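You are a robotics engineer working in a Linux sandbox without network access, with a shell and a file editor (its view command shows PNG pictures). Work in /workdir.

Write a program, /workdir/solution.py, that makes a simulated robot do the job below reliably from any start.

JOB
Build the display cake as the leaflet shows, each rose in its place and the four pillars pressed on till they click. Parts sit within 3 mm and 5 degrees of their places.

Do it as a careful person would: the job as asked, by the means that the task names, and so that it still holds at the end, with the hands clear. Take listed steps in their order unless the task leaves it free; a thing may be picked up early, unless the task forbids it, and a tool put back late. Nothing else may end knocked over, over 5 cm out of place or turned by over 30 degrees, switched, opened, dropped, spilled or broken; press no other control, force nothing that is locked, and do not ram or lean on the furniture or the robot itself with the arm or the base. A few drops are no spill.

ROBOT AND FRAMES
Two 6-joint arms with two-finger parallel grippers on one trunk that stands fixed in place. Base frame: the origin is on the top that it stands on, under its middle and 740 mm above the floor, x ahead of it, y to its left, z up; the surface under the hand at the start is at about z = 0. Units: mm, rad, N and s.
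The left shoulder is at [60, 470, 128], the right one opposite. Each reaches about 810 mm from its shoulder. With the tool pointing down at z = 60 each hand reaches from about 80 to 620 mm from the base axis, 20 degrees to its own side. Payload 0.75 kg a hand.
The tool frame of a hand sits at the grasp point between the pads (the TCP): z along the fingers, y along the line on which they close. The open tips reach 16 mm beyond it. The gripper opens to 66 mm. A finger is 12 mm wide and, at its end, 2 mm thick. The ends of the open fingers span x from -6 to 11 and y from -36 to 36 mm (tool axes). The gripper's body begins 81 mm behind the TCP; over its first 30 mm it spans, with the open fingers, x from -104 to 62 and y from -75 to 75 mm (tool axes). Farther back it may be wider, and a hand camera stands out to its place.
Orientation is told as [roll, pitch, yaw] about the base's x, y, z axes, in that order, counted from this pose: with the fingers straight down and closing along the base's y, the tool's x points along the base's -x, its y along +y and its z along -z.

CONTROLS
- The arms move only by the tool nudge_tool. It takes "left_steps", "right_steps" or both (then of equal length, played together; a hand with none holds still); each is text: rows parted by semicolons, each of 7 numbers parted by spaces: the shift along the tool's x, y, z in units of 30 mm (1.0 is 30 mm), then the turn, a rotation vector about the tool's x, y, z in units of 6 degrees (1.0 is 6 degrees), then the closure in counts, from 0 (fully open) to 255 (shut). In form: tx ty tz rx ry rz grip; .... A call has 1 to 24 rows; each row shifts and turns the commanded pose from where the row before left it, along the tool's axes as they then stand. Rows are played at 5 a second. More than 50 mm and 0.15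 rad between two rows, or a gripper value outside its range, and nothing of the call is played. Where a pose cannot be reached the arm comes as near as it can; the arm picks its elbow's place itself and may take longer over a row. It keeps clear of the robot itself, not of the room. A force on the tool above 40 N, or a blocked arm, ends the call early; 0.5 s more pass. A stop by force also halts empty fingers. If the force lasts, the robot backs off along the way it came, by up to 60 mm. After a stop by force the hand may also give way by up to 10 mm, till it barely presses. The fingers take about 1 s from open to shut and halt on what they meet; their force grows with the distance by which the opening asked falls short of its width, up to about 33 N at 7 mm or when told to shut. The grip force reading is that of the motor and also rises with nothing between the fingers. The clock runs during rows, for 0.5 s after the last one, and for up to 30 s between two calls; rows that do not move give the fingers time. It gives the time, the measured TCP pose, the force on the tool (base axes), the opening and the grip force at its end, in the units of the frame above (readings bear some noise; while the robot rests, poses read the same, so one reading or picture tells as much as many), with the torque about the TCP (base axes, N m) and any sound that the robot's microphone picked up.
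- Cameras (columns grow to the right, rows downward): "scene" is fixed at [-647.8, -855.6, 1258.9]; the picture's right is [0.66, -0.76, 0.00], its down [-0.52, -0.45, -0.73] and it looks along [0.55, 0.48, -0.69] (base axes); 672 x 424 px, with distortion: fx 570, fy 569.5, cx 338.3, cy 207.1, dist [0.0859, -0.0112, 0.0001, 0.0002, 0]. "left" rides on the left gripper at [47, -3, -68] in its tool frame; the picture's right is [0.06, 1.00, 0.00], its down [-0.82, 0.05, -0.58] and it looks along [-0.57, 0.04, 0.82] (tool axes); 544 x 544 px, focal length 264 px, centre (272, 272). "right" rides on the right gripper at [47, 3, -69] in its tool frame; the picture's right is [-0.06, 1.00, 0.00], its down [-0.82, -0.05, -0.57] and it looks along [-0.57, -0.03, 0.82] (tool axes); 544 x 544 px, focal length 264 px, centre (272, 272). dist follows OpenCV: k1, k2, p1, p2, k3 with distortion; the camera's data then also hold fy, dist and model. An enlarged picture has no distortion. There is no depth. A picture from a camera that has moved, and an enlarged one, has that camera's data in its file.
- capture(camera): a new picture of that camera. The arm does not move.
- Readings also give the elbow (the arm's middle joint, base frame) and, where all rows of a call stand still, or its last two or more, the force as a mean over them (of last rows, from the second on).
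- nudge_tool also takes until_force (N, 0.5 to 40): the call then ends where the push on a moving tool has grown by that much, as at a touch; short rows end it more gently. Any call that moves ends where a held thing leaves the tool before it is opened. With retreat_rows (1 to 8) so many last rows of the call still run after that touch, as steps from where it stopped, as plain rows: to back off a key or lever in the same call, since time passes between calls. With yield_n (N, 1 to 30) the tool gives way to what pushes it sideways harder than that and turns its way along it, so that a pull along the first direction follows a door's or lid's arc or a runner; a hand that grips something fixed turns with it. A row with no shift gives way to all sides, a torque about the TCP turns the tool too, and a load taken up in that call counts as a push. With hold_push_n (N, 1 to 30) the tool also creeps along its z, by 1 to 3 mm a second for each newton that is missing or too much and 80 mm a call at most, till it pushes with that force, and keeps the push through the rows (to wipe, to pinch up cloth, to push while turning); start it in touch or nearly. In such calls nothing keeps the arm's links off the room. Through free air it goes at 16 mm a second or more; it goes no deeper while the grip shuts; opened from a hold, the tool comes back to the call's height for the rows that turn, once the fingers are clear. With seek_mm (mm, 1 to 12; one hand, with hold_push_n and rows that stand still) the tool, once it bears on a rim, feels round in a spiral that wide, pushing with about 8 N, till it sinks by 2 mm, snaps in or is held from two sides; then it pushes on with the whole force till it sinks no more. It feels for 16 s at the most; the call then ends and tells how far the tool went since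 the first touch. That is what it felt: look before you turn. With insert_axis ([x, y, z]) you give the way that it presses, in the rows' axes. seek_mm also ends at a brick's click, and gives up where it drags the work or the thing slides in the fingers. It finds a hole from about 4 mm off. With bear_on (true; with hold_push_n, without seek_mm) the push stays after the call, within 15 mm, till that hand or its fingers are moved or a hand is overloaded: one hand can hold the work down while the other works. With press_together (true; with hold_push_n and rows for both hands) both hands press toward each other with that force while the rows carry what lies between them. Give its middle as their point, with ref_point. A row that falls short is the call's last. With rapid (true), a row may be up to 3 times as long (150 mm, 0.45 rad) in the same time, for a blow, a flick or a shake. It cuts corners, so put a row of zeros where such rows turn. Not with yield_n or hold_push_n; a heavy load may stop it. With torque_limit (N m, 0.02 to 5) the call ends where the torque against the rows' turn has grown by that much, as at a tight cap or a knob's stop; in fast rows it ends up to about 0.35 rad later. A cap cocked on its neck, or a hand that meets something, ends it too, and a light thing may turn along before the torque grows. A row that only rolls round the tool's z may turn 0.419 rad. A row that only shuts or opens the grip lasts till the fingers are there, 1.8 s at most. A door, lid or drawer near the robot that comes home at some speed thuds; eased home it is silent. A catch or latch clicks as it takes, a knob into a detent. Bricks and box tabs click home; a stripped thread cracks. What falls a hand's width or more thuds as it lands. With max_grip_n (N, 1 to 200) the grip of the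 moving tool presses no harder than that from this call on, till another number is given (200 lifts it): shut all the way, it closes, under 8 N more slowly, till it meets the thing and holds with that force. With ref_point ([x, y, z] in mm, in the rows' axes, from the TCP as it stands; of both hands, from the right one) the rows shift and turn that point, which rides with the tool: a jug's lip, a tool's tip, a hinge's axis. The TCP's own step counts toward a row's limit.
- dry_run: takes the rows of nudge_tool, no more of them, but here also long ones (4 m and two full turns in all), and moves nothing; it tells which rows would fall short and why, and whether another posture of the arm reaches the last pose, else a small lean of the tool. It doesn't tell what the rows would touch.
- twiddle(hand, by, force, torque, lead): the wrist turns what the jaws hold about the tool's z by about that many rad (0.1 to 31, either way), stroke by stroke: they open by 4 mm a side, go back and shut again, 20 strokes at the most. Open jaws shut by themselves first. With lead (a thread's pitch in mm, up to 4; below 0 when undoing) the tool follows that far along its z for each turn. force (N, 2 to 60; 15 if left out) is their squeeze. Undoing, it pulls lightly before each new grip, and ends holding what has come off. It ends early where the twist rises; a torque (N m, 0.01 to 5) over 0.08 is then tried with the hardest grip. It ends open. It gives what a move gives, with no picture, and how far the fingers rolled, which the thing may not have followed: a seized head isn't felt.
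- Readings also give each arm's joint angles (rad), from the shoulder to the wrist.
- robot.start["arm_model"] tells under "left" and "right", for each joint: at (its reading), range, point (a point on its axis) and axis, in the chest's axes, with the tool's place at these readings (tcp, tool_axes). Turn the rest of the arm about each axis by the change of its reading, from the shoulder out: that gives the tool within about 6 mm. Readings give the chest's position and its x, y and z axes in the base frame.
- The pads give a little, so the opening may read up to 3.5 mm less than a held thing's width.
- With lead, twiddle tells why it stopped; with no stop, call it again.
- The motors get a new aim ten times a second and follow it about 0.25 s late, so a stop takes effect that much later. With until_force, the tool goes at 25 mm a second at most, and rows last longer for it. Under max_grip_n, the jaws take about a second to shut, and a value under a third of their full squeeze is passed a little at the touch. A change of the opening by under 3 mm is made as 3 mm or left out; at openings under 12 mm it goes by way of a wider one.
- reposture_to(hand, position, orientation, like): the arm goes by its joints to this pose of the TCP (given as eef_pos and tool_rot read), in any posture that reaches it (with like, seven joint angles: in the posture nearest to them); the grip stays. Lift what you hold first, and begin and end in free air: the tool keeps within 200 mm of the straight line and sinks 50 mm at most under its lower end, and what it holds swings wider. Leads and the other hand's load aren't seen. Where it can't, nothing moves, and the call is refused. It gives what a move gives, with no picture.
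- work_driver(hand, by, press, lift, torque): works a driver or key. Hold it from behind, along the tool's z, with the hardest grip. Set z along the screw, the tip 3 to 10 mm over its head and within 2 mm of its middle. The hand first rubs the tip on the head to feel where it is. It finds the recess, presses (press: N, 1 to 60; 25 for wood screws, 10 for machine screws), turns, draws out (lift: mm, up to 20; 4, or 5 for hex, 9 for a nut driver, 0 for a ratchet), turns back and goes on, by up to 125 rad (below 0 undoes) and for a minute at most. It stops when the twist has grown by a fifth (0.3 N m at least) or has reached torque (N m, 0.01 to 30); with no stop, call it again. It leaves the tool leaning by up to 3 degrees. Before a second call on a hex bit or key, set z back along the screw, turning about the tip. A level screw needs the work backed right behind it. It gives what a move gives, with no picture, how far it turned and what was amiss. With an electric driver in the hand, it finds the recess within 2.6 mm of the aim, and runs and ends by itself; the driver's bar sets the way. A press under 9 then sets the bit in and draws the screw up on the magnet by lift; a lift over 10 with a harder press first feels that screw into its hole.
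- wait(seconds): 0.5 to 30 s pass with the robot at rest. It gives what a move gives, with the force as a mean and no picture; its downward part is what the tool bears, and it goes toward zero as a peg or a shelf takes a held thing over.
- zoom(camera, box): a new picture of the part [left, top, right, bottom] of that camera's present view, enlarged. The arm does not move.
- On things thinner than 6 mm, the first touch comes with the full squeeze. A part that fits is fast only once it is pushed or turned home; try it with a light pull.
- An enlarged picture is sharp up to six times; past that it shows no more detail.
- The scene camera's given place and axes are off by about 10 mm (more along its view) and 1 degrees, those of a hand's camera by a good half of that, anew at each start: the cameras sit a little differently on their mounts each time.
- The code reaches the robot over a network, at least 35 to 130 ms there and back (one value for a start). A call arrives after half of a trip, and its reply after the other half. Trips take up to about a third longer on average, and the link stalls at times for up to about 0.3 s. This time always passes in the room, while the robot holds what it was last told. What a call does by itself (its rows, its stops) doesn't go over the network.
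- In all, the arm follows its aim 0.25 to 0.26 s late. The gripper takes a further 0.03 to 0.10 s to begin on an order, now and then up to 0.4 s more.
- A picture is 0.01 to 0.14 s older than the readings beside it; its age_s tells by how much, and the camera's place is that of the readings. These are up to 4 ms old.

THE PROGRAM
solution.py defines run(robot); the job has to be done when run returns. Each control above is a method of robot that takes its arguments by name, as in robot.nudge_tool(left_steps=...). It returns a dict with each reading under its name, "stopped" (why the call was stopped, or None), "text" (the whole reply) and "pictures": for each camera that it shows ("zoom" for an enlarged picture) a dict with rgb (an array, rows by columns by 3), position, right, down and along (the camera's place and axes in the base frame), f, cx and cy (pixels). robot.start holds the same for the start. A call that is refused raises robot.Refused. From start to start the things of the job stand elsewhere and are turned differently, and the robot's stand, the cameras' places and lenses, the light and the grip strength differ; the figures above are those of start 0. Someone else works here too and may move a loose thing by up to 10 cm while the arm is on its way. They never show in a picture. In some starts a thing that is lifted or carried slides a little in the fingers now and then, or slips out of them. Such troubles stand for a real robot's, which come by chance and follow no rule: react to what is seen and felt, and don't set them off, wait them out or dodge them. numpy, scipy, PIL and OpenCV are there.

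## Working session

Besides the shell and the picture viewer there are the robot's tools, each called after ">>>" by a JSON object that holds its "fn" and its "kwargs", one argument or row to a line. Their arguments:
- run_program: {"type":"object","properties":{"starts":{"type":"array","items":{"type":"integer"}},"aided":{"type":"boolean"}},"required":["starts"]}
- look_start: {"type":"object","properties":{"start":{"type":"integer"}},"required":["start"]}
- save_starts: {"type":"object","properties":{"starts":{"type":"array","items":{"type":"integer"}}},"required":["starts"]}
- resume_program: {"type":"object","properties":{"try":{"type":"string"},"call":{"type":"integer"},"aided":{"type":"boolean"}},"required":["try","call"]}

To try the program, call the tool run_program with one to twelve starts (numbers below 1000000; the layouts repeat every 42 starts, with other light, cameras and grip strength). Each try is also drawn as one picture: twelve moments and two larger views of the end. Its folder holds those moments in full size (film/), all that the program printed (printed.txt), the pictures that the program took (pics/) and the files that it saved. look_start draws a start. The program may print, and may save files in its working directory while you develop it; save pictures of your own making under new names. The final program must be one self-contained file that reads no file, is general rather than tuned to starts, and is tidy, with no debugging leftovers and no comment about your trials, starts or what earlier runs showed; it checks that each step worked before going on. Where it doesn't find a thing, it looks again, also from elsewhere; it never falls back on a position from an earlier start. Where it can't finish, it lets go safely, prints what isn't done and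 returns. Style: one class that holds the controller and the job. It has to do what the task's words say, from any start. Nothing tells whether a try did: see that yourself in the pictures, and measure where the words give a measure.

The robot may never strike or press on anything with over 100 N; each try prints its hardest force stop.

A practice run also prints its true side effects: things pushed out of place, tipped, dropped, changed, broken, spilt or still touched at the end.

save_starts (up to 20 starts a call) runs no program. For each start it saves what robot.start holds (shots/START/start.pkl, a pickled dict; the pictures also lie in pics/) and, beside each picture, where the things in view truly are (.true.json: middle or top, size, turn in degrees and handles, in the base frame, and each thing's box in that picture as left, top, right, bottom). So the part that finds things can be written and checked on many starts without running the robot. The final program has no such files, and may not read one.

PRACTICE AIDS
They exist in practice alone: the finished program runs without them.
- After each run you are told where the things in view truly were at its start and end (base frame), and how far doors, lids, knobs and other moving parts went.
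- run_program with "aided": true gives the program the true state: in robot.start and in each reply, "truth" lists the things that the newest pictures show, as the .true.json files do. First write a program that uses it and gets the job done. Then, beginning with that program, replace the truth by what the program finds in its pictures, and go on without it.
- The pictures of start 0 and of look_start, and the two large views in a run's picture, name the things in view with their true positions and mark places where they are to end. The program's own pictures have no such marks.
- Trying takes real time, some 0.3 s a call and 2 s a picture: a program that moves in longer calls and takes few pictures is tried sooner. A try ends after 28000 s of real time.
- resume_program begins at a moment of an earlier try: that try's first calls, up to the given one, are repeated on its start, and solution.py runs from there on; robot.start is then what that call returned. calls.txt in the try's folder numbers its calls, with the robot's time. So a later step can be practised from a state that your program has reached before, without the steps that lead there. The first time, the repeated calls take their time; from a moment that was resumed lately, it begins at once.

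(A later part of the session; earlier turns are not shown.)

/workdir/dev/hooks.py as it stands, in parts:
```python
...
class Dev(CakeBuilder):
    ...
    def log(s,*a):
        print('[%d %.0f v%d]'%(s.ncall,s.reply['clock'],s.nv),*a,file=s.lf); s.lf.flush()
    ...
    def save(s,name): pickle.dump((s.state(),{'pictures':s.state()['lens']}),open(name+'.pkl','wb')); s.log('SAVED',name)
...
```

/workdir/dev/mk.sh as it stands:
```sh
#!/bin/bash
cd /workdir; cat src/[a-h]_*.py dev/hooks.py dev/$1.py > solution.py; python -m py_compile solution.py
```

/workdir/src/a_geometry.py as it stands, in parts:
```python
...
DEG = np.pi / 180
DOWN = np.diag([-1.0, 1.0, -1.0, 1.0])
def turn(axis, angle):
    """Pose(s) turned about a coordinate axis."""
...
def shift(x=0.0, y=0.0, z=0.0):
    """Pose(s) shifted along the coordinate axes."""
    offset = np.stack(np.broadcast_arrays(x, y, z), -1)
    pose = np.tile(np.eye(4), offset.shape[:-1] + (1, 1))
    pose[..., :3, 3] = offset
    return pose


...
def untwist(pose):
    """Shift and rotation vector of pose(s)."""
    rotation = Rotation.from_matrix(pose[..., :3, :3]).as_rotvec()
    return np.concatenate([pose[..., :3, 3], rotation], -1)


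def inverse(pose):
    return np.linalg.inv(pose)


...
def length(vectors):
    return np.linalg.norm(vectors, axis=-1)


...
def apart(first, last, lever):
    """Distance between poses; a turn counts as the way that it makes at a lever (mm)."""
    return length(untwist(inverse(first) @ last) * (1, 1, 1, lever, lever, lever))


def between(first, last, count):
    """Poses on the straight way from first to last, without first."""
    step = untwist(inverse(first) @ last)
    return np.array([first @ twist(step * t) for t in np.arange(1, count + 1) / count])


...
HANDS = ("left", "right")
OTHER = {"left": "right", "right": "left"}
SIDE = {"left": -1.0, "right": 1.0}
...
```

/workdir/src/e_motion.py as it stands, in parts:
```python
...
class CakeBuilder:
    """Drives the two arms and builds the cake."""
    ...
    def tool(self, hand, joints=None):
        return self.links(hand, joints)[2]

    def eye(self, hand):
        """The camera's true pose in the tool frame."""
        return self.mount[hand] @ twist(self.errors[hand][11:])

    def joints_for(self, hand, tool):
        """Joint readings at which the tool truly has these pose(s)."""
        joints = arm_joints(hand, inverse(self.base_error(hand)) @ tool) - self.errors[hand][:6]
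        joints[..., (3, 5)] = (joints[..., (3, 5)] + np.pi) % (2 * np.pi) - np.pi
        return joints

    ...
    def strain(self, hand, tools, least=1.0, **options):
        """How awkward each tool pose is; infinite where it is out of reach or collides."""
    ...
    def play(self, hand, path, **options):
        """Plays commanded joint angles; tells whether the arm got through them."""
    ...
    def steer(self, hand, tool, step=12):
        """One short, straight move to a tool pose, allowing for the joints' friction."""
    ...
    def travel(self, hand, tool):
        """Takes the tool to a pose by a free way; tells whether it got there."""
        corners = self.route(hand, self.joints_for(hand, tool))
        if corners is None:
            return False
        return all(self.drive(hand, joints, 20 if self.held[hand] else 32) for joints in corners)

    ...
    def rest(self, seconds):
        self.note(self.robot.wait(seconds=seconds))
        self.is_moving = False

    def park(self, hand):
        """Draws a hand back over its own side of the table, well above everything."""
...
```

```bash
cd /workdir; cat > dev/t27.py <<'E'
exec(open('/workdir/dev/off.py').read())
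tr=pickle.load(open('/workdir/runs/%s/trace.pkl'%sys.argv[1],'rb')); h=sys.argv[2]; lo,hi=map(int,sys.argv[3:5])
np.set_printoptions(formatter={'float':lambda v:'%6.1f'%v})
prev=None
for a,b in zip(tr,tr[1:]):
    if lo<=a[0]<=hi:
        cmd=b[1][h]; q=a[2][h]
        if prev is not None: print(a[0],'%.1f'%a[3]['clock'],'dcmd',(cmd-prev[0])*1e3,'dq',(q-prev[1])*1e3,'cmd-q',(cmd-q)*1e3)
        prev=cmd,q
E
python dev/t27.py 017_start2 left 394 423;  python dev/t27.py 017_start2 right 608 638
```

```text
397 545.9 dcmd [  -2.7   -3.7    5.7   -3.4   -5.3    1.2] dq [  -0.0   -2.0    6.3    1.3   -5.4   -0.8] cmd-q [  -2.4   -9.8    9.4    9.1   -7.5   -2.1]
398 546.7 dcmd [  -0.4    5.7   -0.6   -2.4   -0.8    1.4] dq [  -0.4    0.7    2.4   -5.5   -2.4   -0.3] cmd-q [  -2.4   -4.8    6.4   12.2   -5.8   -0.4]
399 547.4 dcmd [   0.4   -3.4   -7.5    5.8    3.5    1.1] dq [   0.1   -0.3   -3.2    0.8    4.1    1.1] cmd-q [  -2.0   -7.8    2.1   17.2   -6.4   -0.4]
400 548.2 dcmd [  -0.3    0.8    9.8    1.5   -6.6   -0.8] dq [   0.0    1.0    5.8    6.4   -9.6   -0.5] cmd-q [  -2.4   -8.0    6.1   12.2   -3.4   -0.8]
401 549.0 dcmd [  -0.2   -4.4  -14.7   -6.4   10.9    1.0] dq [   0.1   -0.5   -1.4   -0.1    4.6    0.6] cmd-q [  -2.7  -11.9   -7.3    5.9    2.9   -0.4]
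402 549.8 dcmd [  -0.5    0.5    0.0   -2.7   -0.7   -0.5] dq [  -0.0    1.7   -3.8  -10.9    2.0    0.3] cmd-q [  -3.1  -13.1   -3.5   14.2    0.2   -1.2]
403 550.6 dcmd [  -0.2   -5.3   11.7    8.8   -3.8   -0.5] dq [   0.4   -1.5    1.9    3.2   -3.1    0.8] cmd-q [  -3.7  -17.0    6.3   19.8   -0.5   -2.5]
404 551.4 dcmd [  -1.1    1.4   -5.1    2.6    5.8   -1.5] dq [   0.1   -1.3    2.2    5.8    0.8   -0.9] cmd-q [  -4.9  -14.2   -1.1   16.6    4.5   -3.1]
405 552.2 dcmd [  -0.8    4.8   -7.1   -4.8    0.4    0.7] dq [  -0.2    0.1   -1.4   -0.2    4.1    0.1] cmd-q [  -5.5   -9.6   -6.8   12.0    0.8   -2.5]
406 553.8 dcmd [   0.0    0.0    0.0    0.0    0.0    0.0] dq [  -0.7   -0.6   -0.0    0.1   -2.0   -0.5] cmd-q [  -4.7   -9.0   -6.8   12.0    2.7   -2.0]
409 554.9 dcmd [   5.5   -5.9   18.4   -8.1  -15.7    3.6] dq [   1.9    0.1    4.9  -10.1  -12.4    0.6] cmd-q [  -1.1  -14.9    6.7   14.0   -0.6    1.1]
410 555.7 dcmd [  -1.5   -1.3   -3.8    4.8    9.3    0.9] dq [   0.2    0.6   -0.7   -0.0    4.0    1.2] cmd-q [  -2.9  -16.8    3.7   18.8    4.7    0.8]
411 556.5 dcmd [  -0.2   -2.9    2.9    1.3   -4.4   -0.6] dq [  -0.2   -0.5    2.9    3.5   -0.1    0.8] cmd-q [  -2.9  -19.2    3.6   16.6    0.4   -0.6]
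412 557.3 dcmd [   0.6    0.3   -9.8   -4.0   -0.0   -1.0] dq [   0.2   -0.9    0.9    0.1   -0.1    0.2] cmd-q [  -2.6  -17.9   -7.1   12.5    0.4   -1.8]
413 558.1 dcmd [  -0.2    3.0   -3.1   -1.2   -0.1   -0.6] dq [  -0.5   -0.2    0.0    1.4   -1.0   -0.2] cmd-q [  -2.3  -14.8  -10.2    9.9    1.3   -2.1]
414 558.9 dcmd [   1.3    0.7   -1.7   -2.6    2.2    0.0] dq [   0.1    0.5   -2.0   -2.8    1.2    0.0] cmd-q [  -1.1  -14.6   -9.9   10.1    2.2   -2.1]
415 559.6 dcmd [   0.1    3.5   18.9    0.6  -12.4   -3.3] dq [   0.4   -0.6    4.8   -1.3   -9.8    1.0] cmd-q [  -1.4  -10.6    4.2   11.9   -0.3   -6.4]
416 560.4 dcmd [  -0.6    6.6    5.9    1.2   -4.3   -4.0] dq [  -0.0    1.6    8.0   -0.0   -5.6   -7.9] cmd-q [  -2.0   -5.6    2.2   13.1    0.9   -2.5]
417 561.2 dcmd [  -0.0   -0.4    3.3   -0.2   -4.6    4.4] dq [  -0.3   -1.8    3.8    0.4   -4.8    0.2] cmd-q [  -1.7   -4.2    1.7   12.6    1.2    1.6]
418 562.0 dcmd [   0.6    6.9    4.9   -1.0   -5.3   -1.4] dq [  -0.6    3.9    0.3   -0.5   -1.2    1.1] cmd-q [  -0.5   -1.2    6.3   12.1   -2.9   -0.9]
419 562.8 dcmd [   1.4   -2.5    7.9    0.1   -8.4   -3.9] dq [   1.1   -0.2   14.4   -2.2  -15.0    0.2] cmd-q [  -0.1   -3.4   -0.2   14.4    3.6   -5.0]
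420 563.6 dcmd [  -1.8    4.9   -8.4    2.8    1.1   -3.4] dq [   0.0    0.1    0.5   -0.0   -0.6   -0.1] cmd-q [  -1.9    1.4   -9.1   17.3    5.2   -8.2]
421 564.4 dcmd [  -0.3    3.7   12.8    1.0   -8.4   -4.0] dq [  -0.7    5.2   -1.5    1.8    1.3   -5.0] cmd-q [  -1.4   -0.1    5.2   16.5   -4.6   -7.2]
422 565.2 dcmd [   1.3   -9.5    8.5   -2.1  -10.4   -0.6] dq [   0.5   -1.5    3.3   -1.5   -5.8    0.8] cmd-q [  -0.6   -8.1   10.3   15.9   -9.1   -8.6]
423 566.8 dcmd [   0.0    0.0    0.0    0.0    0.0    0.0] dq [  -0.2    0.3    0.8    0.6   -0.2   -0.3] cmd-q [  -0.4   -8.3    9.5   15.3   -8.9   -8.2]
611 759.9 dcmd [  -1.0    3.1    2.1    6.4    8.5   -4.6] dq [   0.4   -0.1    4.8   22.7    5.0  -22.6] cmd-q [  -2.0    1.8   -1.3   -7.5    1.2   11.0]
612 760.7 dcmd [  -0.9    2.0  -11.3  -13.5   -7.5   15.2] dq [  -0.8    1.0   -1.8  -10.9    2.5   12.7] cmd-q [  -2.1    2.8  -10.8  -10.0   -8.8   13.5]
613 761.6 dcmd [   1.5   -0.4    6.0   -1.6   -4.0    2.2] dq [  -0.2   -0.2   -0.2    3.6   -6.5   -6.1] cmd-q [  -0.4    2.6   -4.6  -15.2   -6.3   21.8]
614 762.4 dcmd [   0.8    1.8    1.2   -4.6    7.1    6.8] dq [   0.4    0.1   -0.0   -4.4   -1.7   14.5] cmd-q [   0.1    4.3   -3.4  -15.4    2.5   14.1]
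615 763.2 dcmd [  -0.3    1.0    0.6   -0.7    3.2   -7.5] dq [   1.5    0.1    1.2  -26.3    6.1   18.2] cmd-q [  -1.7    5.2   -4.0   10.2   -0.4  -11.6]
616 764.0 dcmd [  -2.9    1.0   -4.5   17.4   -8.2  -14.0] dq [  -1.3    0.6   -1.5   29.6   -3.0  -31.9] cmd-q [  -3.3    5.6   -7.0   -1.9   -5.7    6.3]
617 764.9 dcmd [   1.8   -0.8    5.8   -7.5    3.7   10.1] dq [   0.5    0.1   -0.1   -3.1   -1.3   12.8] cmd-q [  -2.1    4.7   -1.2   -6.3   -0.7    3.6]
618 765.7 dcmd [  -1.1    0.2    0.9   -0.9    2.9   -6.8] dq [  -1.0   -0.4    2.8   -7.6   -1.8   -3.2] cmd-q [  -2.1    5.2   -3.1    0.4    4.1   -0.0]
619 766.5 dcmd [   1.8    2.2   -9.5    7.5    3.4    0.5] dq [   0.3   -1.1    1.4    1.0    5.3    5.2] cmd-q [  -0.6    8.5  -14.0    6.8    2.1   -4.8]
620 768.1 dcmd [   0.0    0.0    0.0    0.0    0.0    0.0] dq [   0.1    0.2   -0.7   -0.5    0.4    0.6] cmd-q [  -0.7    8.3  -13.3    7.4    1.7   -5.4]
623 769.3 dcmd [  -3.4    6.4    3.6   16.1   -7.8  -16.3] dq [   0.2    3.6   -3.2    7.1   -3.2   -7.8] cmd-q [  -4.4   11.1   -6.5   16.4   -2.9  -13.9]
624 770.1 dcmd [  -1.1   -7.8    9.4    7.6    4.5   -6.9] dq [  -0.3   -0.5    4.9   22.6    0.7  -19.9] cmd-q [  -5.1    3.8   -2.1    1.4    0.9   -0.9]
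625 770.9 dcmd [  -0.3    2.7  -13.1  -12.2   -1.2   11.0] dq [  -0.7    0.3   -2.6  -13.0    6.0   14.5] cmd-q [  -4.7    6.2  -12.6    2.3   -6.3   -4.3]
626 771.7 dcmd [   0.8   -0.9    7.6    4.1   -7.7   -7.0] dq [   0.9   -0.4    1.0    4.4  -14.0  -13.1] cmd-q [  -4.8    5.7   -6.0    2.0    0.1    1.7]
627 772.5 dcmd [  -2.0    2.3   -3.9   -5.1   12.6   10.0] dq [  -0.0    0.2    0.6    3.1    4.1    6.2] cmd-q [  -6.8    7.8  -10.4   -6.3    8.6    5.5]
628 773.3 dcmd [  -0.8   -0.5   -2.4   -4.5    2.6    1.4] dq [  -3.1    0.7    0.3    1.0    2.9   -6.9] cmd-q [  -4.5    6.7  -13.2  -11.9    8.3   13.8]
629 774.1 dcmd [   5.2   -2.9   -1.8   -5.1   -1.1    6.8] dq [   0.4   -0.0   -1.8  -15.1   10.4   20.5] cmd-q [   0.3    3.8  -13.2   -1.8   -3.2    0.2]
630 775.1 dcmd [   0.7    0.2    5.7    9.5  -11.7  -11.8] dq [   2.1   -1.1    2.9    6.6  -12.8   -9.9] cmd-q [  -1.1    5.0  -10.4    1.1   -2.2   -1.7]
631 775.9 dcmd [  -3.3   11.9    6.5    6.7   -3.7   -7.3] dq [   0.9    1.3    4.6    6.4   -8.3   -9.5] cmd-q [  -5.3   15.6   -8.4    1.4    2.5    0.5]
632 776.9 dcmd [  -2.1    3.9   -1.0    5.2    2.3   -3.9] dq [  -4.4    8.6   -1.4   13.5    5.4   -6.8] cmd-q [  -3.0   11.0   -8.0   -6.8   -0.6    3.4]
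633 777.8 dcmd [   6.6  -16.6    9.3   -4.6  -12.6   -2.7] dq [   3.1   -0.8    2.4   -3.7   -6.9   -6.9] cmd-q [   0.6   -4.8   -1.1   -7.7   -6.3    7.6]
634 778.6 dcmd [  -3.1   11.9    5.6    9.1   -7.3   -1.2] dq [   1.1    0.0    6.3    2.0   -9.2    2.2] cmd-q [  -3.6    7.1   -1.9   -0.6   -4.3    4.3]
635 779.4 dcmd [  -2.3    7.3    3.1    7.5   -4.1   -8.9] dq [  -1.6    0.1   11.3   22.1  -13.1  -24.6] cmd-q [  -4.3   14.3  -10.1  -15.2    4.6   19.9]
636 780.2 dcmd [   2.3    5.0  -15.7   -8.3    8.2    9.7] dq [   1.7    6.2   -7.7  -29.1    8.0   35.4] cmd-q [  -3.8   13.1  -18.0    5.6    4.8   -5.8]
637 781.0 dcmd [  -3.3   -2.6   19.3   23.2  -14.4  -23.8] dq [  -1.0    0.2    1.8   15.9   -4.9  -21.5] cmd-q [  -6.0   10.3   -0.5   12.9   -4.7   -8.0]
638 781.7 dcmd [   0.9    0.1    3.2    7.0   -2.5   -6.4] dq [  -1.4    0.2    2.3   12.1   -2.3   -8.5] cmd-q [  -3.8   10.2    0.4    7.8   -5.0   -5.9]
```

```bash
cd /workdir; grep rms runs/017_start*/log.txt | cut -c1-200; cat > dev/x7.py <<'E'
def experiment(c):
    np.set_printoptions(formatter={'float':lambda v:'%6.1f'%v})
    c.park('left')
    hand='right'; tool=shift(330,30,200)@turn(Z,75*DEG)@turn(Y,-50*DEG)@DOWN
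    c.travel(hand,tool); c.log(c.joints[hand]*100)
    def go(name,ps):
        c.play(hand,c.joints_for(hand,np.array([shift(*p)@tool for p in ps])))
        e=c.tool(hand)@inverse(shift(*ps[-1])@tool)
        c.log(name,'err',c.tool(hand)[:3,3]-tool[:3,3]-ps[-1],untwist(e)[3:]*1e3,'cmd-q',(c.command[hand]-c.joints[hand])*1e3,np.array(c.reply[hand+'_joint angles'])[[0,1,3,4,5,6]]*1e3-c.joints[hand]*1e3)
    for i in range(5): go('zero',[(0,0,0)])
    for i in range(3): c.rest(0.5); c.log('rest',c.tool(hand)[:3,3]-tool[:3,3])
    for i in range(1,17): go('half',[(0,0,-0.5*i)])
    for i in range(1,9): go('two',[(0,0,-8-2*i)])
    for i in range(3):
        go('up',[(0,0,-12),(0,0,0)]); go('down',[(0,0,-2*k) for k in range(1,13)])
    for i in range(1,13): go('side',[(0.5*i,0,-24)])
E
dev/mk.sh x7
```

```text
runs/017_start0/log.txt:[78 148 v23] left 11 rms [0.16 0.1  0.08 0.51 0.64 0.6 ] off [-0.54  0.33 -0.67  0.4   1.72 -0.64] cam [ 1.59 -1.51 -7.51] [-0.28 -0.12 -0.09]
runs/017_start0/log.txt:[78 148 v23] right 11 rms [0.19 0.21 0.12 0.59 0.92 1.34] off [-1.29  0.13  0.27  5.22 -1.21 -0.19] cam [ 0.61 -2.95 -2.78] [ 0.8  -0.64 -0.47]
runs/017_start2/log.txt:[78 150 v22] left 11 rms [0.1  0.16 0.12 0.58 0.75 0.68] off [-0.01 -0.52 -0.5  -0.71  0.95  3.19] cam [ 7.1  -3.07  4.82] [ 0.64  0.33 -0.07]
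runs/017_start2/log.txt:[78 150 v22] right 11 rms [0.12 0.2  0.15 0.67 1.05 0.69] off [ 0.14 -0.01 -0.42 -0.07 -0.08 -2.7 ] cam [-2.96  2.96 -7.23] [-0.1   0.18  0.05]
```

>>> {"fn": "run_program", "kwargs": {
  "starts": [0]
}}

```text
start 0: the program ran to its end; ended at 57 s after 52 calls; force stops 0; side effects: none; picture: runs/018_start0/film.png
truly, at the start (base frame, mm): bottom tier middle [300.0, 0.0, 49.0], turned -90.0 degrees; red paste rose middle [493.0, 217.0, 18.0], turned -178.0 degrees; pink paste rose middle [93.0, 335.0, 18.0], turned 123.0 degrees; yellow paste rose middle [392.0, 319.0, 18.0], turned 120.0 degrees; white paste rose middle [113.0, 167.0, 18.0], turned 11.0 degrees; upper plate middle [375.0, -215.0, 17.0], turned -90.0 degrees; top tier middle [381.0, 208.0, 24.0], turned -85.0 degrees; heart topper middle [441.0, 396.0, 31.0], turned -65.0 degrees; cake pillar middle [118.0, -69.0, 11.0], turned 83.0 degrees; cake pillar middle [356.0, -330.0, 11.0], turned -90.0 degrees; cake pillar middle [240.0, -383.0, 11.0], turned 177.0 degrees; cake pillar middle [166.0, -287.0, 11.0], turned 112.0 degrees; flower block middle [270.0, 275.0, 12.0], turned -90.0 degrees; display cake leaflet middle [558.0, -250.0, 133.0], turned -91.0 degrees
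truly, at the end (base frame, mm): bottom tier middle [300.0, 0.0, 49.0], turned -90.0 degrees; red paste rose middle [493.0, 217.0, 18.0], turned -178.0 degrees; pink paste rose middle [93.0, 335.0, 18.0], turned 123.0 degrees; yellow paste rose middle [392.0, 319.0, 18.0], turned 120.0 degrees; white paste rose middle [113.0, 167.0, 18.0], turned 11.0 degrees; upper plate middle [375.0, -215.0, 17.0], turned -90.0 degrees; top tier middle [381.0, 208.0, 24.0], turned -85.0 degrees; heart topper middle [441.0, 396.0, 31.0], turned -65.0 degrees; cake pillar middle [118.0, -69.0, 11.0], turned 83.0 degrees; cake pillar middle [356.0, -330.0, 11.0], turned -90.0 degrees; cake pillar middle [240.0, -383.0, 11.0], turned 177.0 degrees; cake pillar middle [166.0, -287.0, 11.0], turned 112.0 degrees; flower block middle [270.0, 275.0, 12.0], turned -90.0 degrees; display cake leaflet middle [558.0, -250.0, 133.0], turned -91.0 degrees
```

```bash
cd /workdir; cut -c1-220 runs/018_start0/log.txt
```

```text
[2 6 v0] [  99.2   25.7  158.0   49.7   53.0  -64.6]
[3 7 v0] zero err [  -0.8    0.2   -7.6] [ -12.5    6.0    5.0] cmd-q [  -0.7  -10.4   -3.9   -3.3   -1.3    7.1] [   0.8    1.0   -0.4   -2.7    0.9    4.0]
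[4 8 v0] zero err [  -0.8    0.1   -7.5] [ -12.5    6.0    3.0] cmd-q [  -1.2   -9.8   -4.5   -0.2   -0.2    2.7] [   0.3    1.7   -1.0    0.4    2.0   -0.4]
[5 9 v0] zero err [  -0.8    0.1   -7.5] [ -12.5    6.0    3.0] cmd-q [  -1.2   -9.8   -4.5   -0.2   -0.2    2.7] [   0.3   -0.3   -1.0    0.4    2.0   -0.4]
[6 10 v0] zero err [  -0.9    0.0   -7.4] [ -12.5    6.0    3.0] cmd-q [  -1.3   -9.2   -4.9   -0.0   -0.3    2.5] [   0.2    0.2    0.5    0.6    2.0   -0.6]
[7 10 v0] zero err [  -0.9   -0.1   -7.3] [ -12.5    6.0    3.0] cmd-q [  -1.2   -8.9   -5.1   -0.0   -0.5    2.6] [   0.3    0.6    0.3    0.6    1.8   -0.6]
[8 12 v0] rest [  -0.9   -0.2   -7.1]
[9 13 v0] rest [  -1.1   -0.3   -6.8]
[10 14 v0] rest [  -1.1   -0.3   -6.7]
[11 15 v0] half err [  -1.0   -0.3   -5.9] [ -10.6    5.5    3.1] cmd-q [  -0.9   -6.4   -4.9   -0.5   -1.3    2.6] [   0.6    0.6    0.4   -1.2    0.3    0.9]
[12 16 v0] half err [  -0.7   -0.4   -5.2] [ -10.0    4.0    1.5] cmd-q [  -1.0   -5.4   -4.5    2.7   -0.6   -0.7] [   0.5    1.2   -0.2    0.7    0.4   -0.8]
[13 16 v0] half err [  -0.7    0.0   -4.2] [  -6.1    3.0    3.5] cmd-q [  -0.4   -4.9   -3.9   -4.3    0.5    6.9] [   1.0    1.3   -0.8   -4.6    0.7    2.2]
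[14 17 v0] half err [  -0.6   -0.0   -3.7] [  -6.1    3.0    3.5] cmd-q [  -0.2   -4.6   -2.6   -3.2   -1.1    5.6] [   1.2   -0.9   -0.5   -4.8   -0.4    2.5]
[15 18 v0] half err [  -0.8    0.2   -3.1] [  -4.2    2.4    5.5] cmd-q [  -0.0   -4.1   -2.3   -7.7   -1.2   10.8] [   1.5   -0.8   -1.4   -4.7    0.7    6.2]
[16 19 v0] half err [  -0.6    0.4   -2.3] [  -3.5    0.9    4.0] cmd-q [  -0.7   -3.6   -0.8   -3.3   -0.6    6.0] [   0.8   -0.8   -0.9   -1.5    0.7    0.9]
[17 20 v0] half err [  -0.7    0.1   -2.7] [  -3.5    0.9    4.0] cmd-q [  -0.5   -3.0   -3.1   -5.0    0.7    8.0] [   1.0   -0.6   -0.3   -1.5   -0.6    1.4]
[18 21 v0] half err [  -1.0    0.1   -2.3] [  -3.2    2.2    5.5] cmd-q [  -0.2   -2.5   -2.4   -7.5   -1.7   10.2] [   1.3   -0.5    0.3   -5.4   -1.7    5.1]
[19 22 v0] half err [  -1.0    0.0   -1.8] [  -3.2    2.2    3.5] cmd-q [  -0.7   -1.5   -2.1   -3.3   -1.6    4.5] [   0.7    0.0   -0.5   -2.5   -0.3    1.0]
[20 22 v0] half err [  -1.1   -0.0   -1.4] [  -3.5    0.9    3.0] cmd-q [  -1.5   -0.7   -1.9    0.5   -1.3    1.1] [  -0.0    0.4   -1.4   -0.0    1.3   -0.9]
[21 23 v0] half err [  -1.5   -0.3   -2.3] [  -5.5    1.5    5.0] cmd-q [  -1.4   -0.9   -3.7   -1.2   -2.2    4.5] [   0.1   -0.2    1.7    3.8    0.8   -5.0]
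[22 24 v0] half err [  -1.5   -0.4   -1.9] [  -5.5    1.5    5.0] cmd-q [  -1.3   -0.2   -3.3   -0.4   -3.2    3.6] [   0.2   -0.0    1.1    3.3   -0.9   -4.4]
[23 25 v0] half err [  -1.3   -0.3   -1.3] [  -3.5    0.9    5.0] cmd-q [  -0.8    0.2   -2.9   -2.8   -2.5    5.8] [   0.7   -0.1    0.4   -0.4    1.1   -0.6]
[24 26 v0] half err [  -1.3   -0.4   -0.8] [  -3.5    0.9    5.0] cmd-q [  -0.7    0.9   -2.2   -1.7   -3.8    4.6] [   0.8    0.2    0.0   -0.7   -0.9   -0.3]
[25 27 v0] half err [  -1.4   -0.2   -0.2] [  -1.9   -0.8    5.5] cmd-q [  -1.2    1.7   -2.3   -2.4   -2.3    6.0] [   0.3    0.5   -0.2    1.3    1.9   -2.3]
[26 28 v0] half err [  -1.4   -0.2    0.3] [  -1.9   -0.8    5.5] cmd-q [  -1.2    2.2   -1.2   -1.0   -3.6    4.4] [   0.3    0.5   -0.2    1.3    1.9   -2.3]
[27 28 v0] two err [  -0.8    0.2    2.6] [   2.4   -4.0    3.2] cmd-q [  -1.4    4.0    1.4    1.7   -1.6    0.8] [   0.1    0.5    0.2    1.3    0.2   -3.5]
[28 29 v0] two err [  -1.1   -0.6    2.6] [   2.6   -3.3    3.9] cmd-q [  -0.5    6.5   -2.2   -2.1   -1.7    5.0] [   1.0    0.1   -0.6   -3.2    0.4    2.2]
[29 30 v0] two err [  -1.2   -0.5    4.2] [   4.3   -4.5    5.2] cmd-q [  -0.4    8.3   -0.4   -2.3   -3.7    5.7] [   1.1    1.0   -0.9   -2.3    0.6    0.5]
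[30 31 v0] two err [  -0.7   -0.3    6.3] [   6.9   -6.5    1.6] cmd-q [  -0.9   10.4    2.3    4.8   -3.0   -3.4] [   0.5    1.1   -0.3   -1.2    0.5   -1.8]
[31 32 v0] two err [  -0.8    0.0    6.9] [   8.9   -7.0    3.6] cmd-q [  -0.6   10.6    3.0    0.0   -3.4    2.0] [   0.8   -0.7   -0.6   -3.0    2.3    3.5]
[32 33 v0] two err [  -0.8    0.2    6.9] [   8.9   -7.0    3.6] cmd-q [  -0.9   10.2    3.6    0.6   -3.4    1.3] [   0.6    0.8    0.0   -3.6    0.4    2.7]
[33 34 v0] two err [  -1.1    0.2    7.1] [   8.9   -7.0    4.6] cmd-q [  -1.1   10.8    3.4    0.1   -4.1    2.1] [   0.3    1.4    0.8   -1.5    0.8    0.6]
[34 34 v0] two err [  -0.6    0.6    6.7] [   7.9   -6.7    5.6] cmd-q [  -0.4    8.2    6.4   -0.1   -6.1    3.4] [   1.1   -0.3    1.9   -3.2   -1.1    2.2]
[35 36 v0] up err [  -0.4   -1.3  -13.1] [ -17.5   10.8    2.8] cmd-q [   1.7  -13.8  -14.9  -11.7    5.1   15.4] [   0.2    0.6    0.5    0.9    1.4   -1.7]
[36 39 v0] down err [  -0.4    0.2    6.8] [   6.8   -3.1    5.5] cmd-q [   1.2    8.2    7.8   -0.8  -10.9    2.1] [   0.6   -0.3   -0.7   -3.9   -0.9    1.9]
[37 40 v0] up err [  -0.4   -1.5  -12.6] [ -19.8   13.5    1.1] cmd-q [   1.7  -13.5  -12.0   -5.2    0.0    6.4] [   0.1   -1.1   -0.5   -2.7    0.3    3.3]
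[38 43 v0] down err [  -0.4    0.7    7.1] [   6.6   -3.7    0.7] cmd-q [  -1.3    8.0    9.2   10.4   -7.9  -12.3] [   0.2    1.5   -1.3    2.3    1.1   -3.5]
[39 44 v0] up err [  -0.3    0.4  -11.4] [ -16.1   11.8    1.4] cmd-q [  -0.3  -16.6   -5.4   -4.4    1.2    4.2] [   1.1   -0.2    0.1   -1.8   -0.6    2.1]
[40 47 v0] down err [  -0.4    1.2    8.1] [   6.8   -3.1    3.5] cmd-q [  -0.8    7.2   13.9    9.6  -13.1  -11.0] [   0.7    0.7   -1.6   -1.5    0.9   -0.2]
[41 48 v0] side err [  -0.9    1.6    6.4] [   5.0   -2.0    4.2] cmd-q [  -2.1    4.6   12.8    8.6  -11.5  -10.0] [   0.4    0.2   -1.4   -0.3   -0.4   -1.9]
[42 48 v0] side err [  -1.5    1.7    6.2] [   4.8   -2.6    5.5] cmd-q [  -3.2    5.1   11.4    8.1  -10.5   -8.8] [   0.3   -0.2    0.4    0.4   -0.3   -0.4]
[43 49 v0] side err [  -2.0    1.6    6.0] [   4.8   -2.6    5.5] cmd-q [  -4.0    6.0    9.3    8.0   -9.1   -8.9] [   0.4   -0.1   -0.3   -0.6    0.3    0.7]
[44 50 v0] side err [  -0.9    1.2    5.1] [   5.0   -2.0    4.2] cmd-q [  -1.6    4.3    8.6    3.3   -8.0   -3.9] [   0.9   -0.6    0.2   -3.1    0.5    1.0]
[45 51 v0] side err [  -1.0    1.1    4.1] [   3.1   -1.5    4.2] cmd-q [  -1.8    3.3    7.7    4.5   -7.7   -4.6] [  -0.4    1.5    0.6   -0.7   -0.1    0.5]
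[46 52 v0] side err [  -1.3    1.1    4.1] [   2.9   -2.1    5.5] cmd-q [  -2.2    3.7    7.1    3.8   -7.8   -3.0] [   0.2    1.0    1.3   -0.2   -0.9   -0.6]
[47 53 v0] side err [  -1.8    1.1    4.0] [   2.9   -2.1    3.5] cmd-q [  -3.8    4.8    5.2    7.5   -5.1   -8.4] [  -0.4    1.2    0.6    2.8    0.8   -4.8]
[48 54 v0] side err [  -1.7    0.8    3.5] [   2.9   -2.1    3.5] cmd-q [  -3.2    4.9    3.2    4.8   -3.9   -5.2] [  -0.9    0.5    0.0   -0.7    1.2   -0.4]
[49 54 v0] side err [  -1.6    0.5    3.4] [   2.9   -2.1    1.5] cmd-q [  -3.3    5.7    1.7    6.7   -2.2   -8.0] [   0.0    0.4   -0.3    0.4    2.0   -1.9]
[50 55 v0] side err [  -1.1    0.2    2.1] [   0.3   -0.1    4.0] cmd-q [  -1.0    3.0    2.7    1.9   -6.1   -1.2] [   0.3   -0.1    0.0   -4.2    1.3    4.1]
[51 56 v0] side err [  -1.5    0.3    2.2] [   0.3   -0.1    4.0] cmd-q [  -1.9    3.6    2.2    3.1   -5.7   -2.9] [   0.4   -0.4    0.9   -3.7    0.8    3.6]
[52 57 v0] side err [  -0.9   -0.2    1.8] [   0.3   -0.1    4.0] cmd-q [  -0.1    3.4    1.0   -0.5   -5.5    1.9] [   1.2    0.5   -1.0   -6.2    0.1    4.6]
[52 57 v0] real time 33.89879608154297 cpu 0.415390886
[52 57 v0] SAVED end
```

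```bash
cd /workdir; cat > dev/t28.py <<'E'
exec(open('/workdir/dev/off.py').read())
im=np.full((900,1350,3),255,np.uint8)
for run,h,col in (('017_start2','left',(200,0,0)),('017_start2','right',(0,0,220)),('017_start0','left',(0,150,0))):
    tr=pickle.load(open('/workdir/runs/%s/trace.pkl'%run,'rb'))
    for z,a,b in zip(tr,tr[1:],tr[2:]):
        if a[0]>640: break
        cmd=b[1][h]; q=a[2][h]; q0=z[2][h]
        if np.allclose(cmd,a[1][h]) or abs(cmd-q0)[[0,1,2,4]].max()>0.04: continue
        for j in range(6):
            u=(cmd-q0)[j]*1e3; dq=(q-q0)[j]*1e3
            cv2.circle(im,(int(225+450*(j%3)+u*7),int(225+450*(j//3)-dq*7)),2,col,-1)
for j in range(6):
    cx,cy=225+450*(j%3),225+450*(j//3)
    for k in range(-30,31,10): cv2.line(im,(cx+7*k,cy-210),(cx+7*k,cy+210),(190,190,190) if k else (0,0,0)); cv2.line(im,(cx-210,cy+7*k),(cx+210,cy+7*k),(190,190,190) if k else (0,0,0))
Image.fromarray(im).save('/workdir/v/a.png')
E
python dev/t28.py
```

```text
(no output)
```

View /workdir/v/a.png

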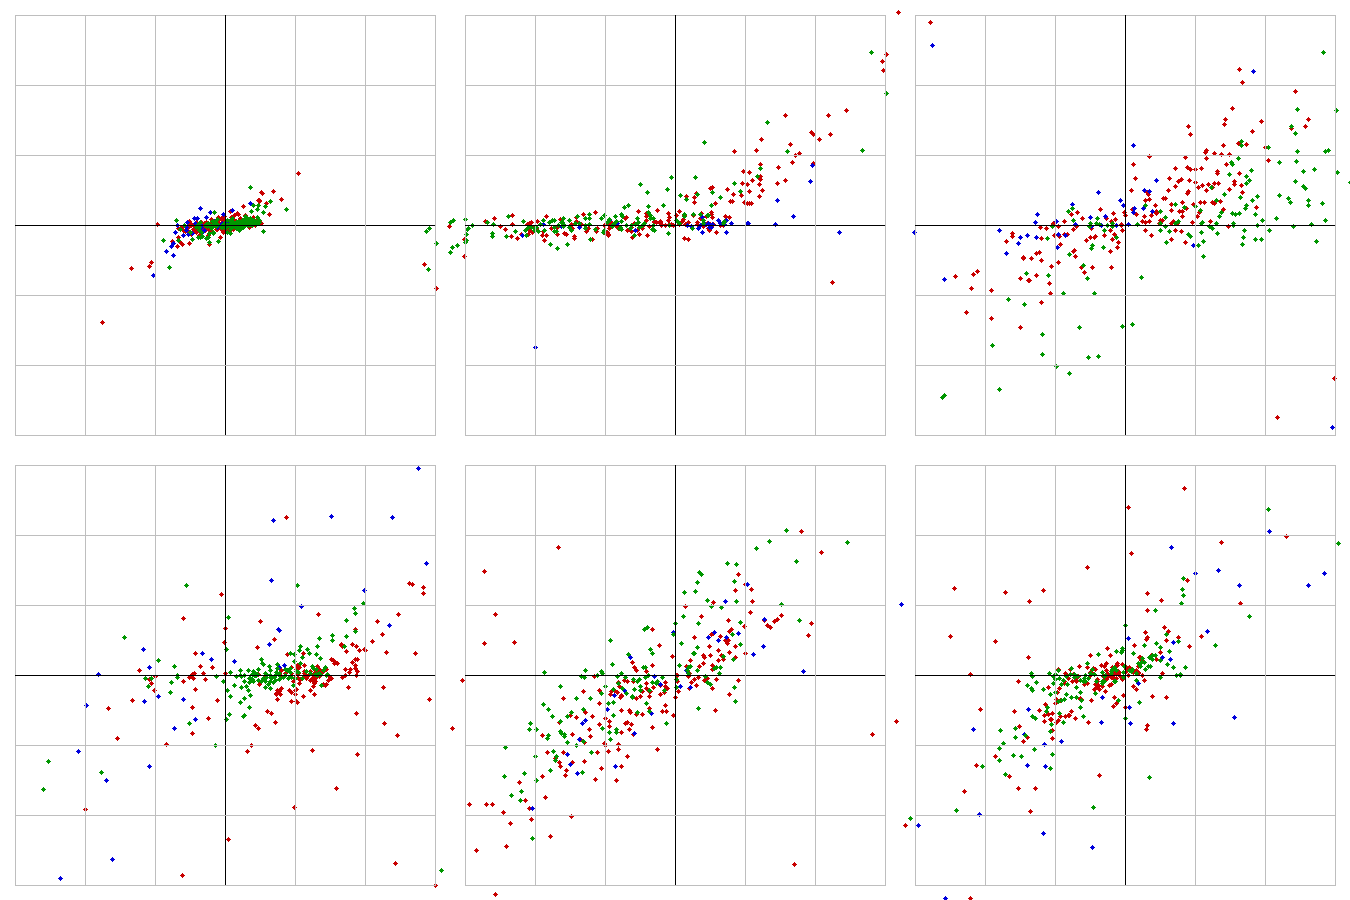

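```bash
cd /workdir; cat > dev/x8.py <<'E'
import types
def err(c,hand,tool):
    a=c.tool(hand)@c.tip; b=tool@c.tip
    return np.r_[a[:3,3]-b[:3,3],untwist(a@inverse(b))[3:]]
WEIGHT=np.array([1,1,.4,25,25,25])
SUBSETS=np.array(list(itertools.product((False,True),repeat=6)))
def steer_c(c,hand,tool,step=12):
    half,doubt=c.half,c.doubt
    q=c.joints[hand]; now=c.tool(hand); tip=now@c.tip; near=c.tool(hand,q+np.eye(6)*1e-3)@c.tip
    slopes=(np.c_[near[:,:3,3]-tip[:3,3],untwist(near@inverse(tip))[:,3:]]*WEIGHT*1e3).T
    wanted=slopes@(c.joints_for(hand,tool)-q)
    steps=np.linalg.pinv(slopes*SUBSETS[:,None])@wanted*SUBSETS
    lead=c.command[hand]-q-c.trim[hand]
    unsure=SUBSETS*doubt*(0.5+0.5*abs(np.sign(steps)*half-lead)/half)
    move=steps[np.argmin(length(steps@slopes.T-wanted)**2+length(unsure*length(slopes.T))**2)]
    lead=np.where(move,np.sign(move)*half,lead*0.8)
    goal=c.tool(hand,q+move)
    done=c.play(hand,c.joints_for(hand,between(now,goal,int(apart(now,goal,200)/step)+1))+c.trim[hand]+lead)
    short=q+move-c.joints[hand]
    stuck=(abs(c.joints[hand]-q)<0.4*abs(move))
    c.trim[hand]=c.trim[hand]+np.clip(np.where(stuck,short+0.2*half*np.sign(short),c.gain*short*(move!=0)),-.02,.02)
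    return done
def settle_c(c,hand,tool,within):
    for i in range(10):
        if length(err(c,hand,tool)*WEIGHT)<within: break
        c.steer(hand,tool)
    return i
def steer_b(c,hand,tool,step=12):
    now=c.tool(hand); goal=c.joints_for(hand,tool)
    c.play(hand,c.joints_for(hand,between(now,tool,int(apart(now,tool,200)/step)+1))+c.trim[hand])
    c.trim[hand]=c.trim[hand]+0.8*np.clip(goal-c.joints[hand],-.02,.02)
def experiment(c):
    np.set_printoptions(formatter={'float':lambda v:'%5.1f'%v})
    rng=np.random.default_rng(int(abs(c.reply['left_eef_pos'][0]*10)))
    laws={'A':(CakeBuilder.steer,None),'B':(steer_b,None),
          'C':(steer_c,([3,12,7,6,2.5,4],[.7,1.5,2,2,1.5,2],.7)),'D':(steer_c,([2.5,9,5,4,1.5,3],[.5,1,1.5,1.5,1,1.5],.7))}
    for hand in HANDS:
        c.park(OTHER[hand])
        for trial in range(5):
            for name,(law,par) in laws.items():
                c.steer=types.MethodType(law,c)
                if par: c.half,c.doubt,c.gain=np.array(par[0])*1e-3,np.array(par[1])*1e-3,par[2]
                lean=rng.uniform(20,50); az=SIDE[hand]*rng.uniform(30,90)
                seat=shift(rng.uniform(250,400),rng.uniform(-60,60),175)
                grip=turn(Z,az*DEG)@shift(z=38)@turn(Y,-lean*DEG)@DOWN@shift(z=-8); c.tip=inverse(grip)
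                if not np.isfinite(c.strain(hand,(seat@grip)[None])[0]): continue
                c.trim[hand]=np.zeros(6)
                c.travel(hand,shift(z=70)@seat@grip); c.travel(hand,shift(z=28)@seat@grip); n=[]
                n.append(settle_c(c,hand,shift(z=12)@seat@grip,2)); seat=seat@shift(*rng.normal(0,.7,3))
                n.append(settle_c(c,hand,shift(z=5)@seat@grip,1)); seat=seat@shift(*rng.normal(0,.3,3))
                n.append(settle_c(c,hand,shift(z=2.5)@seat@grip,.6)); E=[err(c,hand,shift(z=2.5)@seat@grip)]
                for z in (0,-2,-4,-6):
                    c.steer(hand,shift(z=z)@seat@grip); E.append(err(c,hand,shift(z=z)@seat@grip))
                E=np.array(E); c.log('R',name,hand,n,'lat',length(E[:,:2]),'z',E[:,2],'rot',length(E[:,3:])/DEG)
E
dev/mk.sh x8
```

```text
(no output)
```

>>> {"fn": "run_program", "kwargs": {
  "starts": [0,2]
}}

```text
start 0: the program crashed; ended at 579 s after 610 calls; force stops 0; side effects: none; picture: runs/019_start0/film.png
truly, at the start (base frame, mm): bottom tier middle [300.0, 0.0, 49.0], turned -90.0 degrees; red paste rose middle [493.0, 217.0, 18.0], turned -178.0 degrees; pink paste rose middle [93.0, 335.0, 18.0], turned 123.0 degrees; yellow paste rose middle [392.0, 319.0, 18.0], turned 120.0 degrees; white paste rose middle [113.0, 167.0, 18.0], turned 11.0 degrees; upper plate middle [375.0, -215.0, 17.0], turned -90.0 degrees; top tier middle [381.0, 208.0, 24.0], turned -85.0 degrees; heart topper middle [441.0, 396.0, 31.0], turned -65.0 degrees; cake pillar middle [118.0, -69.0, 11.0], turned 83.0 degrees; cake pillar middle [356.0, -330.0, 11.0], turned -90.0 degrees; cake pillar middle [240.0, -383.0, 11.0], turned 177.0 degrees; cake pillar middle [166.0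, -287.0, 11.0], turned 112.0 degrees; flower block middle [270.0, 275.0, 12.0], turned -90.0 degrees; display cake leaflet middle [558.0, -250.0, 133.0], turned -91.0 degrees
truly, at the end (base frame, mm): bottom tier middle [300.0, 0.0, 49.0], turned -90.0 degrees; red paste rose middle [493.0, 217.0, 18.0], turned -178.0 degrees; pink paste rose middle [93.0, 335.0, 18.0], turned 123.0 degrees; yellow paste rose middle [392.0, 319.0, 18.0], turned 120.0 degrees; white paste rose middle [113.0, 167.0, 18.0], turned 11.0 degrees; upper plate middle [375.0, -215.0, 17.0], turned -90.0 degrees; top tier middle [381.0, 208.0, 24.0], turned -85.0 degrees; heart topper middle [441.0, 396.0, 31.0], turned -65.0 degrees; cake pillar middle [118.0, -69.0, 11.0], turned 83.0 degrees; cake pillar middle [356.0, -330.0, 11.0], turned -90.0 degrees; cake pillar middle [240.0, -383.0, 11.0], turned 177.0 degrees; cake pillar middle [166.0, -287.0, 11.0], turned 112.0 degrees; flower block middle [270.0, 275.0, 12.0], turned -90.0 degrees; display cake leaflet middle [558.0, -250.0, 133.0], turned -91.0 degrees
Traceback (most recent call last):
  File "solution.py", line 1698, in run
    c.log('real time',time.time()-c.t0,'cpu',time.process_time()); pickle.dump(c.trace,open('trace.pkl','wb')); c.save('end')
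                                                                                                                ~~~~~~^^^^^^^
  File "solution.py", line 1634, in save
    def save(s,name): pickle.dump((s.state(),{'pictures':s.state()['lens']}),open(name+'.pkl','wb')); s.log('SAVED',name)
                      ~~~~~~~~~~~^^^^^^^^^^^^^^^^^^^^^^^^^^^^^^^^^^^^^^^^^^^^^^^^^^^^^^^^^^^^^^^^^^^
_pickle.PicklingError: Can't pickle <class '<run_path>.Dev'>: import of module '<run_path>' failed

start 2: the program crashed; ended at 540 s after 599 calls; force stops 0; side effects: none; picture: runs/019_start2/film.png
truly, at the start (base frame, mm): bottom tier middle [350.0, 46.0, 49.0], turned -91.0 degrees; red paste rose middle [370.0, 299.0, 22.0], turned -146.0 degrees; pink paste rose middle [583.0, 383.0, 18.0], turned -119.0 degrees; yellow paste rose middle [172.0, 259.0, 18.0], turned 25.0 degrees; white paste rose middle [503.0, 402.0, 18.0], turned -12.0 degrees; upper plate middle [415.0, -180.0, 17.0], turned -104.0 degrees; top tier middle [553.0, 177.0, 24.0], turned -4.0 degrees; heart topper middle [148.0, 335.0, 31.0], turned 73.0 degrees; cake pillar middle [178.0, -180.0, 11.0], turned -58.0 degrees; cake pillar middle [249.0, -250.0, 11.0], turned -107.0 degrees; cake pillar middle [214.0, -376.0, 11.0], turned -175.0 degrees; cake pillar middle [398.0, -349.0, 11.0], turned 108.0 degrees; flower block middle [320.0, 325.0, 12.0], turned -90.0 degrees; display cake leaflet middle [628.0, -236.0, 133.0], turned -89.0 degrees
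truly, at the end (base frame, mm): bottom tier middle [350.0, 46.0, 49.0], turned -91.0 degrees; red paste rose middle [370.0, 299.0, 22.0], turned -146.0 degrees; pink paste rose middle [583.0, 383.0, 18.0], turned -119.0 degrees; yellow paste rose middle [172.0, 259.0, 18.0], turned 25.0 degrees; white paste rose middle [503.0, 402.0, 18.0], turned -12.0 degrees; upper plate middle [415.0, -180.0, 17.0], turned -104.0 degrees; top tier middle [553.0, 177.0, 24.0], turned -4.0 degrees; heart topper middle [148.0, 335.0, 31.0], turned 73.0 degrees; cake pillar middle [178.0, -180.0, 11.0], turned -58.0 degrees; cake pillar middle [249.0, -250.0, 11.0], turned -107.0 degrees; cake pillar middle [214.0, -376.0, 11.0], turned -175.0 degrees; cake pillar middle [398.0, -349.0, 11.0], turned 108.0 degrees; flower block middle [320.0, 325.0, 12.0], turned -90.0 degrees
Traceback (most recent call last):
  File "solution.py", line 1698, in run
    c.log('real time',time.time()-c.t0,'cpu',time.process_time()); pickle.dump(c.trace,open('trace.pkl','wb')); c.save('end')
                                                                                                                ~~~~~~^^^^^^^
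  File "solution.py", line 1634, in save
    def save(s,name): pickle.dump((s.state(),{'pictures':s.state()['lens']}),open(name+'.pkl','wb')); s.log('SAVED',name)
                      ~~~~~~~~~~~^^^^^^^^^^^^^^^^^^^^^^^^^^^^^^^^^^^^^^^^^^^^^^^^^^^^^^^^^^^^^^^^^^^
_pickle.PicklingError: Can't pickle <class '<run_path>.Dev'>: import of module '<run_path>' failed
```

```bash
cd /workdir; cat > dev/t29.py <<'E'
import re,sys,numpy as np,collections
R=collections.defaultdict(list)
for f in sys.argv[1:]:
    for l in open(f):
        if ' R ' in l:
            name=l.split()[4]; g=[np.array(re.findall(r'-?\d+\.?\d*',x),float) for x in re.findall(r'\[([^\]]*)\]',l)[1:]]
            R[name].append(np.concatenate(g))
        elif 'Trace' in l or 'Error' in l or 'NOTE' in l: print(l[:200])
np.set_printoptions(precision=2,suppress=True,linewidth=200)
for k,v in R.items():
    v=np.array(v); print(k,len(v),'calls',v[:,:3].mean(0),'lat rms',np.sqrt((v[:,3:8]**2).mean(0)),'max %.1f'%v[:,4:7].max(),'z rms',np.sqrt((v[:,8:13]**2).mean(0)),'zmax %.1f'%v[:,9:13].max(),'rot %.2f %.2f'%(v[:,13:].mean(),v[:,13:].max()))
E
python dev/t29.py runs/019_start*/log.txt
```

```text
A 19 calls [2.11 1.84 4.84] lat rms [0.64 1.   0.75 0.77 0.72] max 2.1 z rms [0.93 1.48 1.32 2.07 1.08] zmax 2.6 rot 0.25 0.60
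B 19 calls [1.89 3.05 7.53] lat rms [1.06 1.13 1.14 0.91 0.89] max 2.2 z rms [1.42 1.81 2.   1.44 1.82] zmax 5.3 rot 0.29 0.80
C 18 calls [1.78 1.89 6.67] lat rms [1.03 0.75 0.98 1.19 0.92] max 3.0 z rms [1.01 1.87 1.98 1.54 1.53] zmax 4.1 rot 0.92 1.80
D 18 calls [1.67 1.67 4.56] lat rms [0.52 1.09 0.94 0.72 1.32] max 2.3 z rms [0.83 1.92 1.82 1.47 1.33] zmax 3.0 rot 0.68 2.00
```

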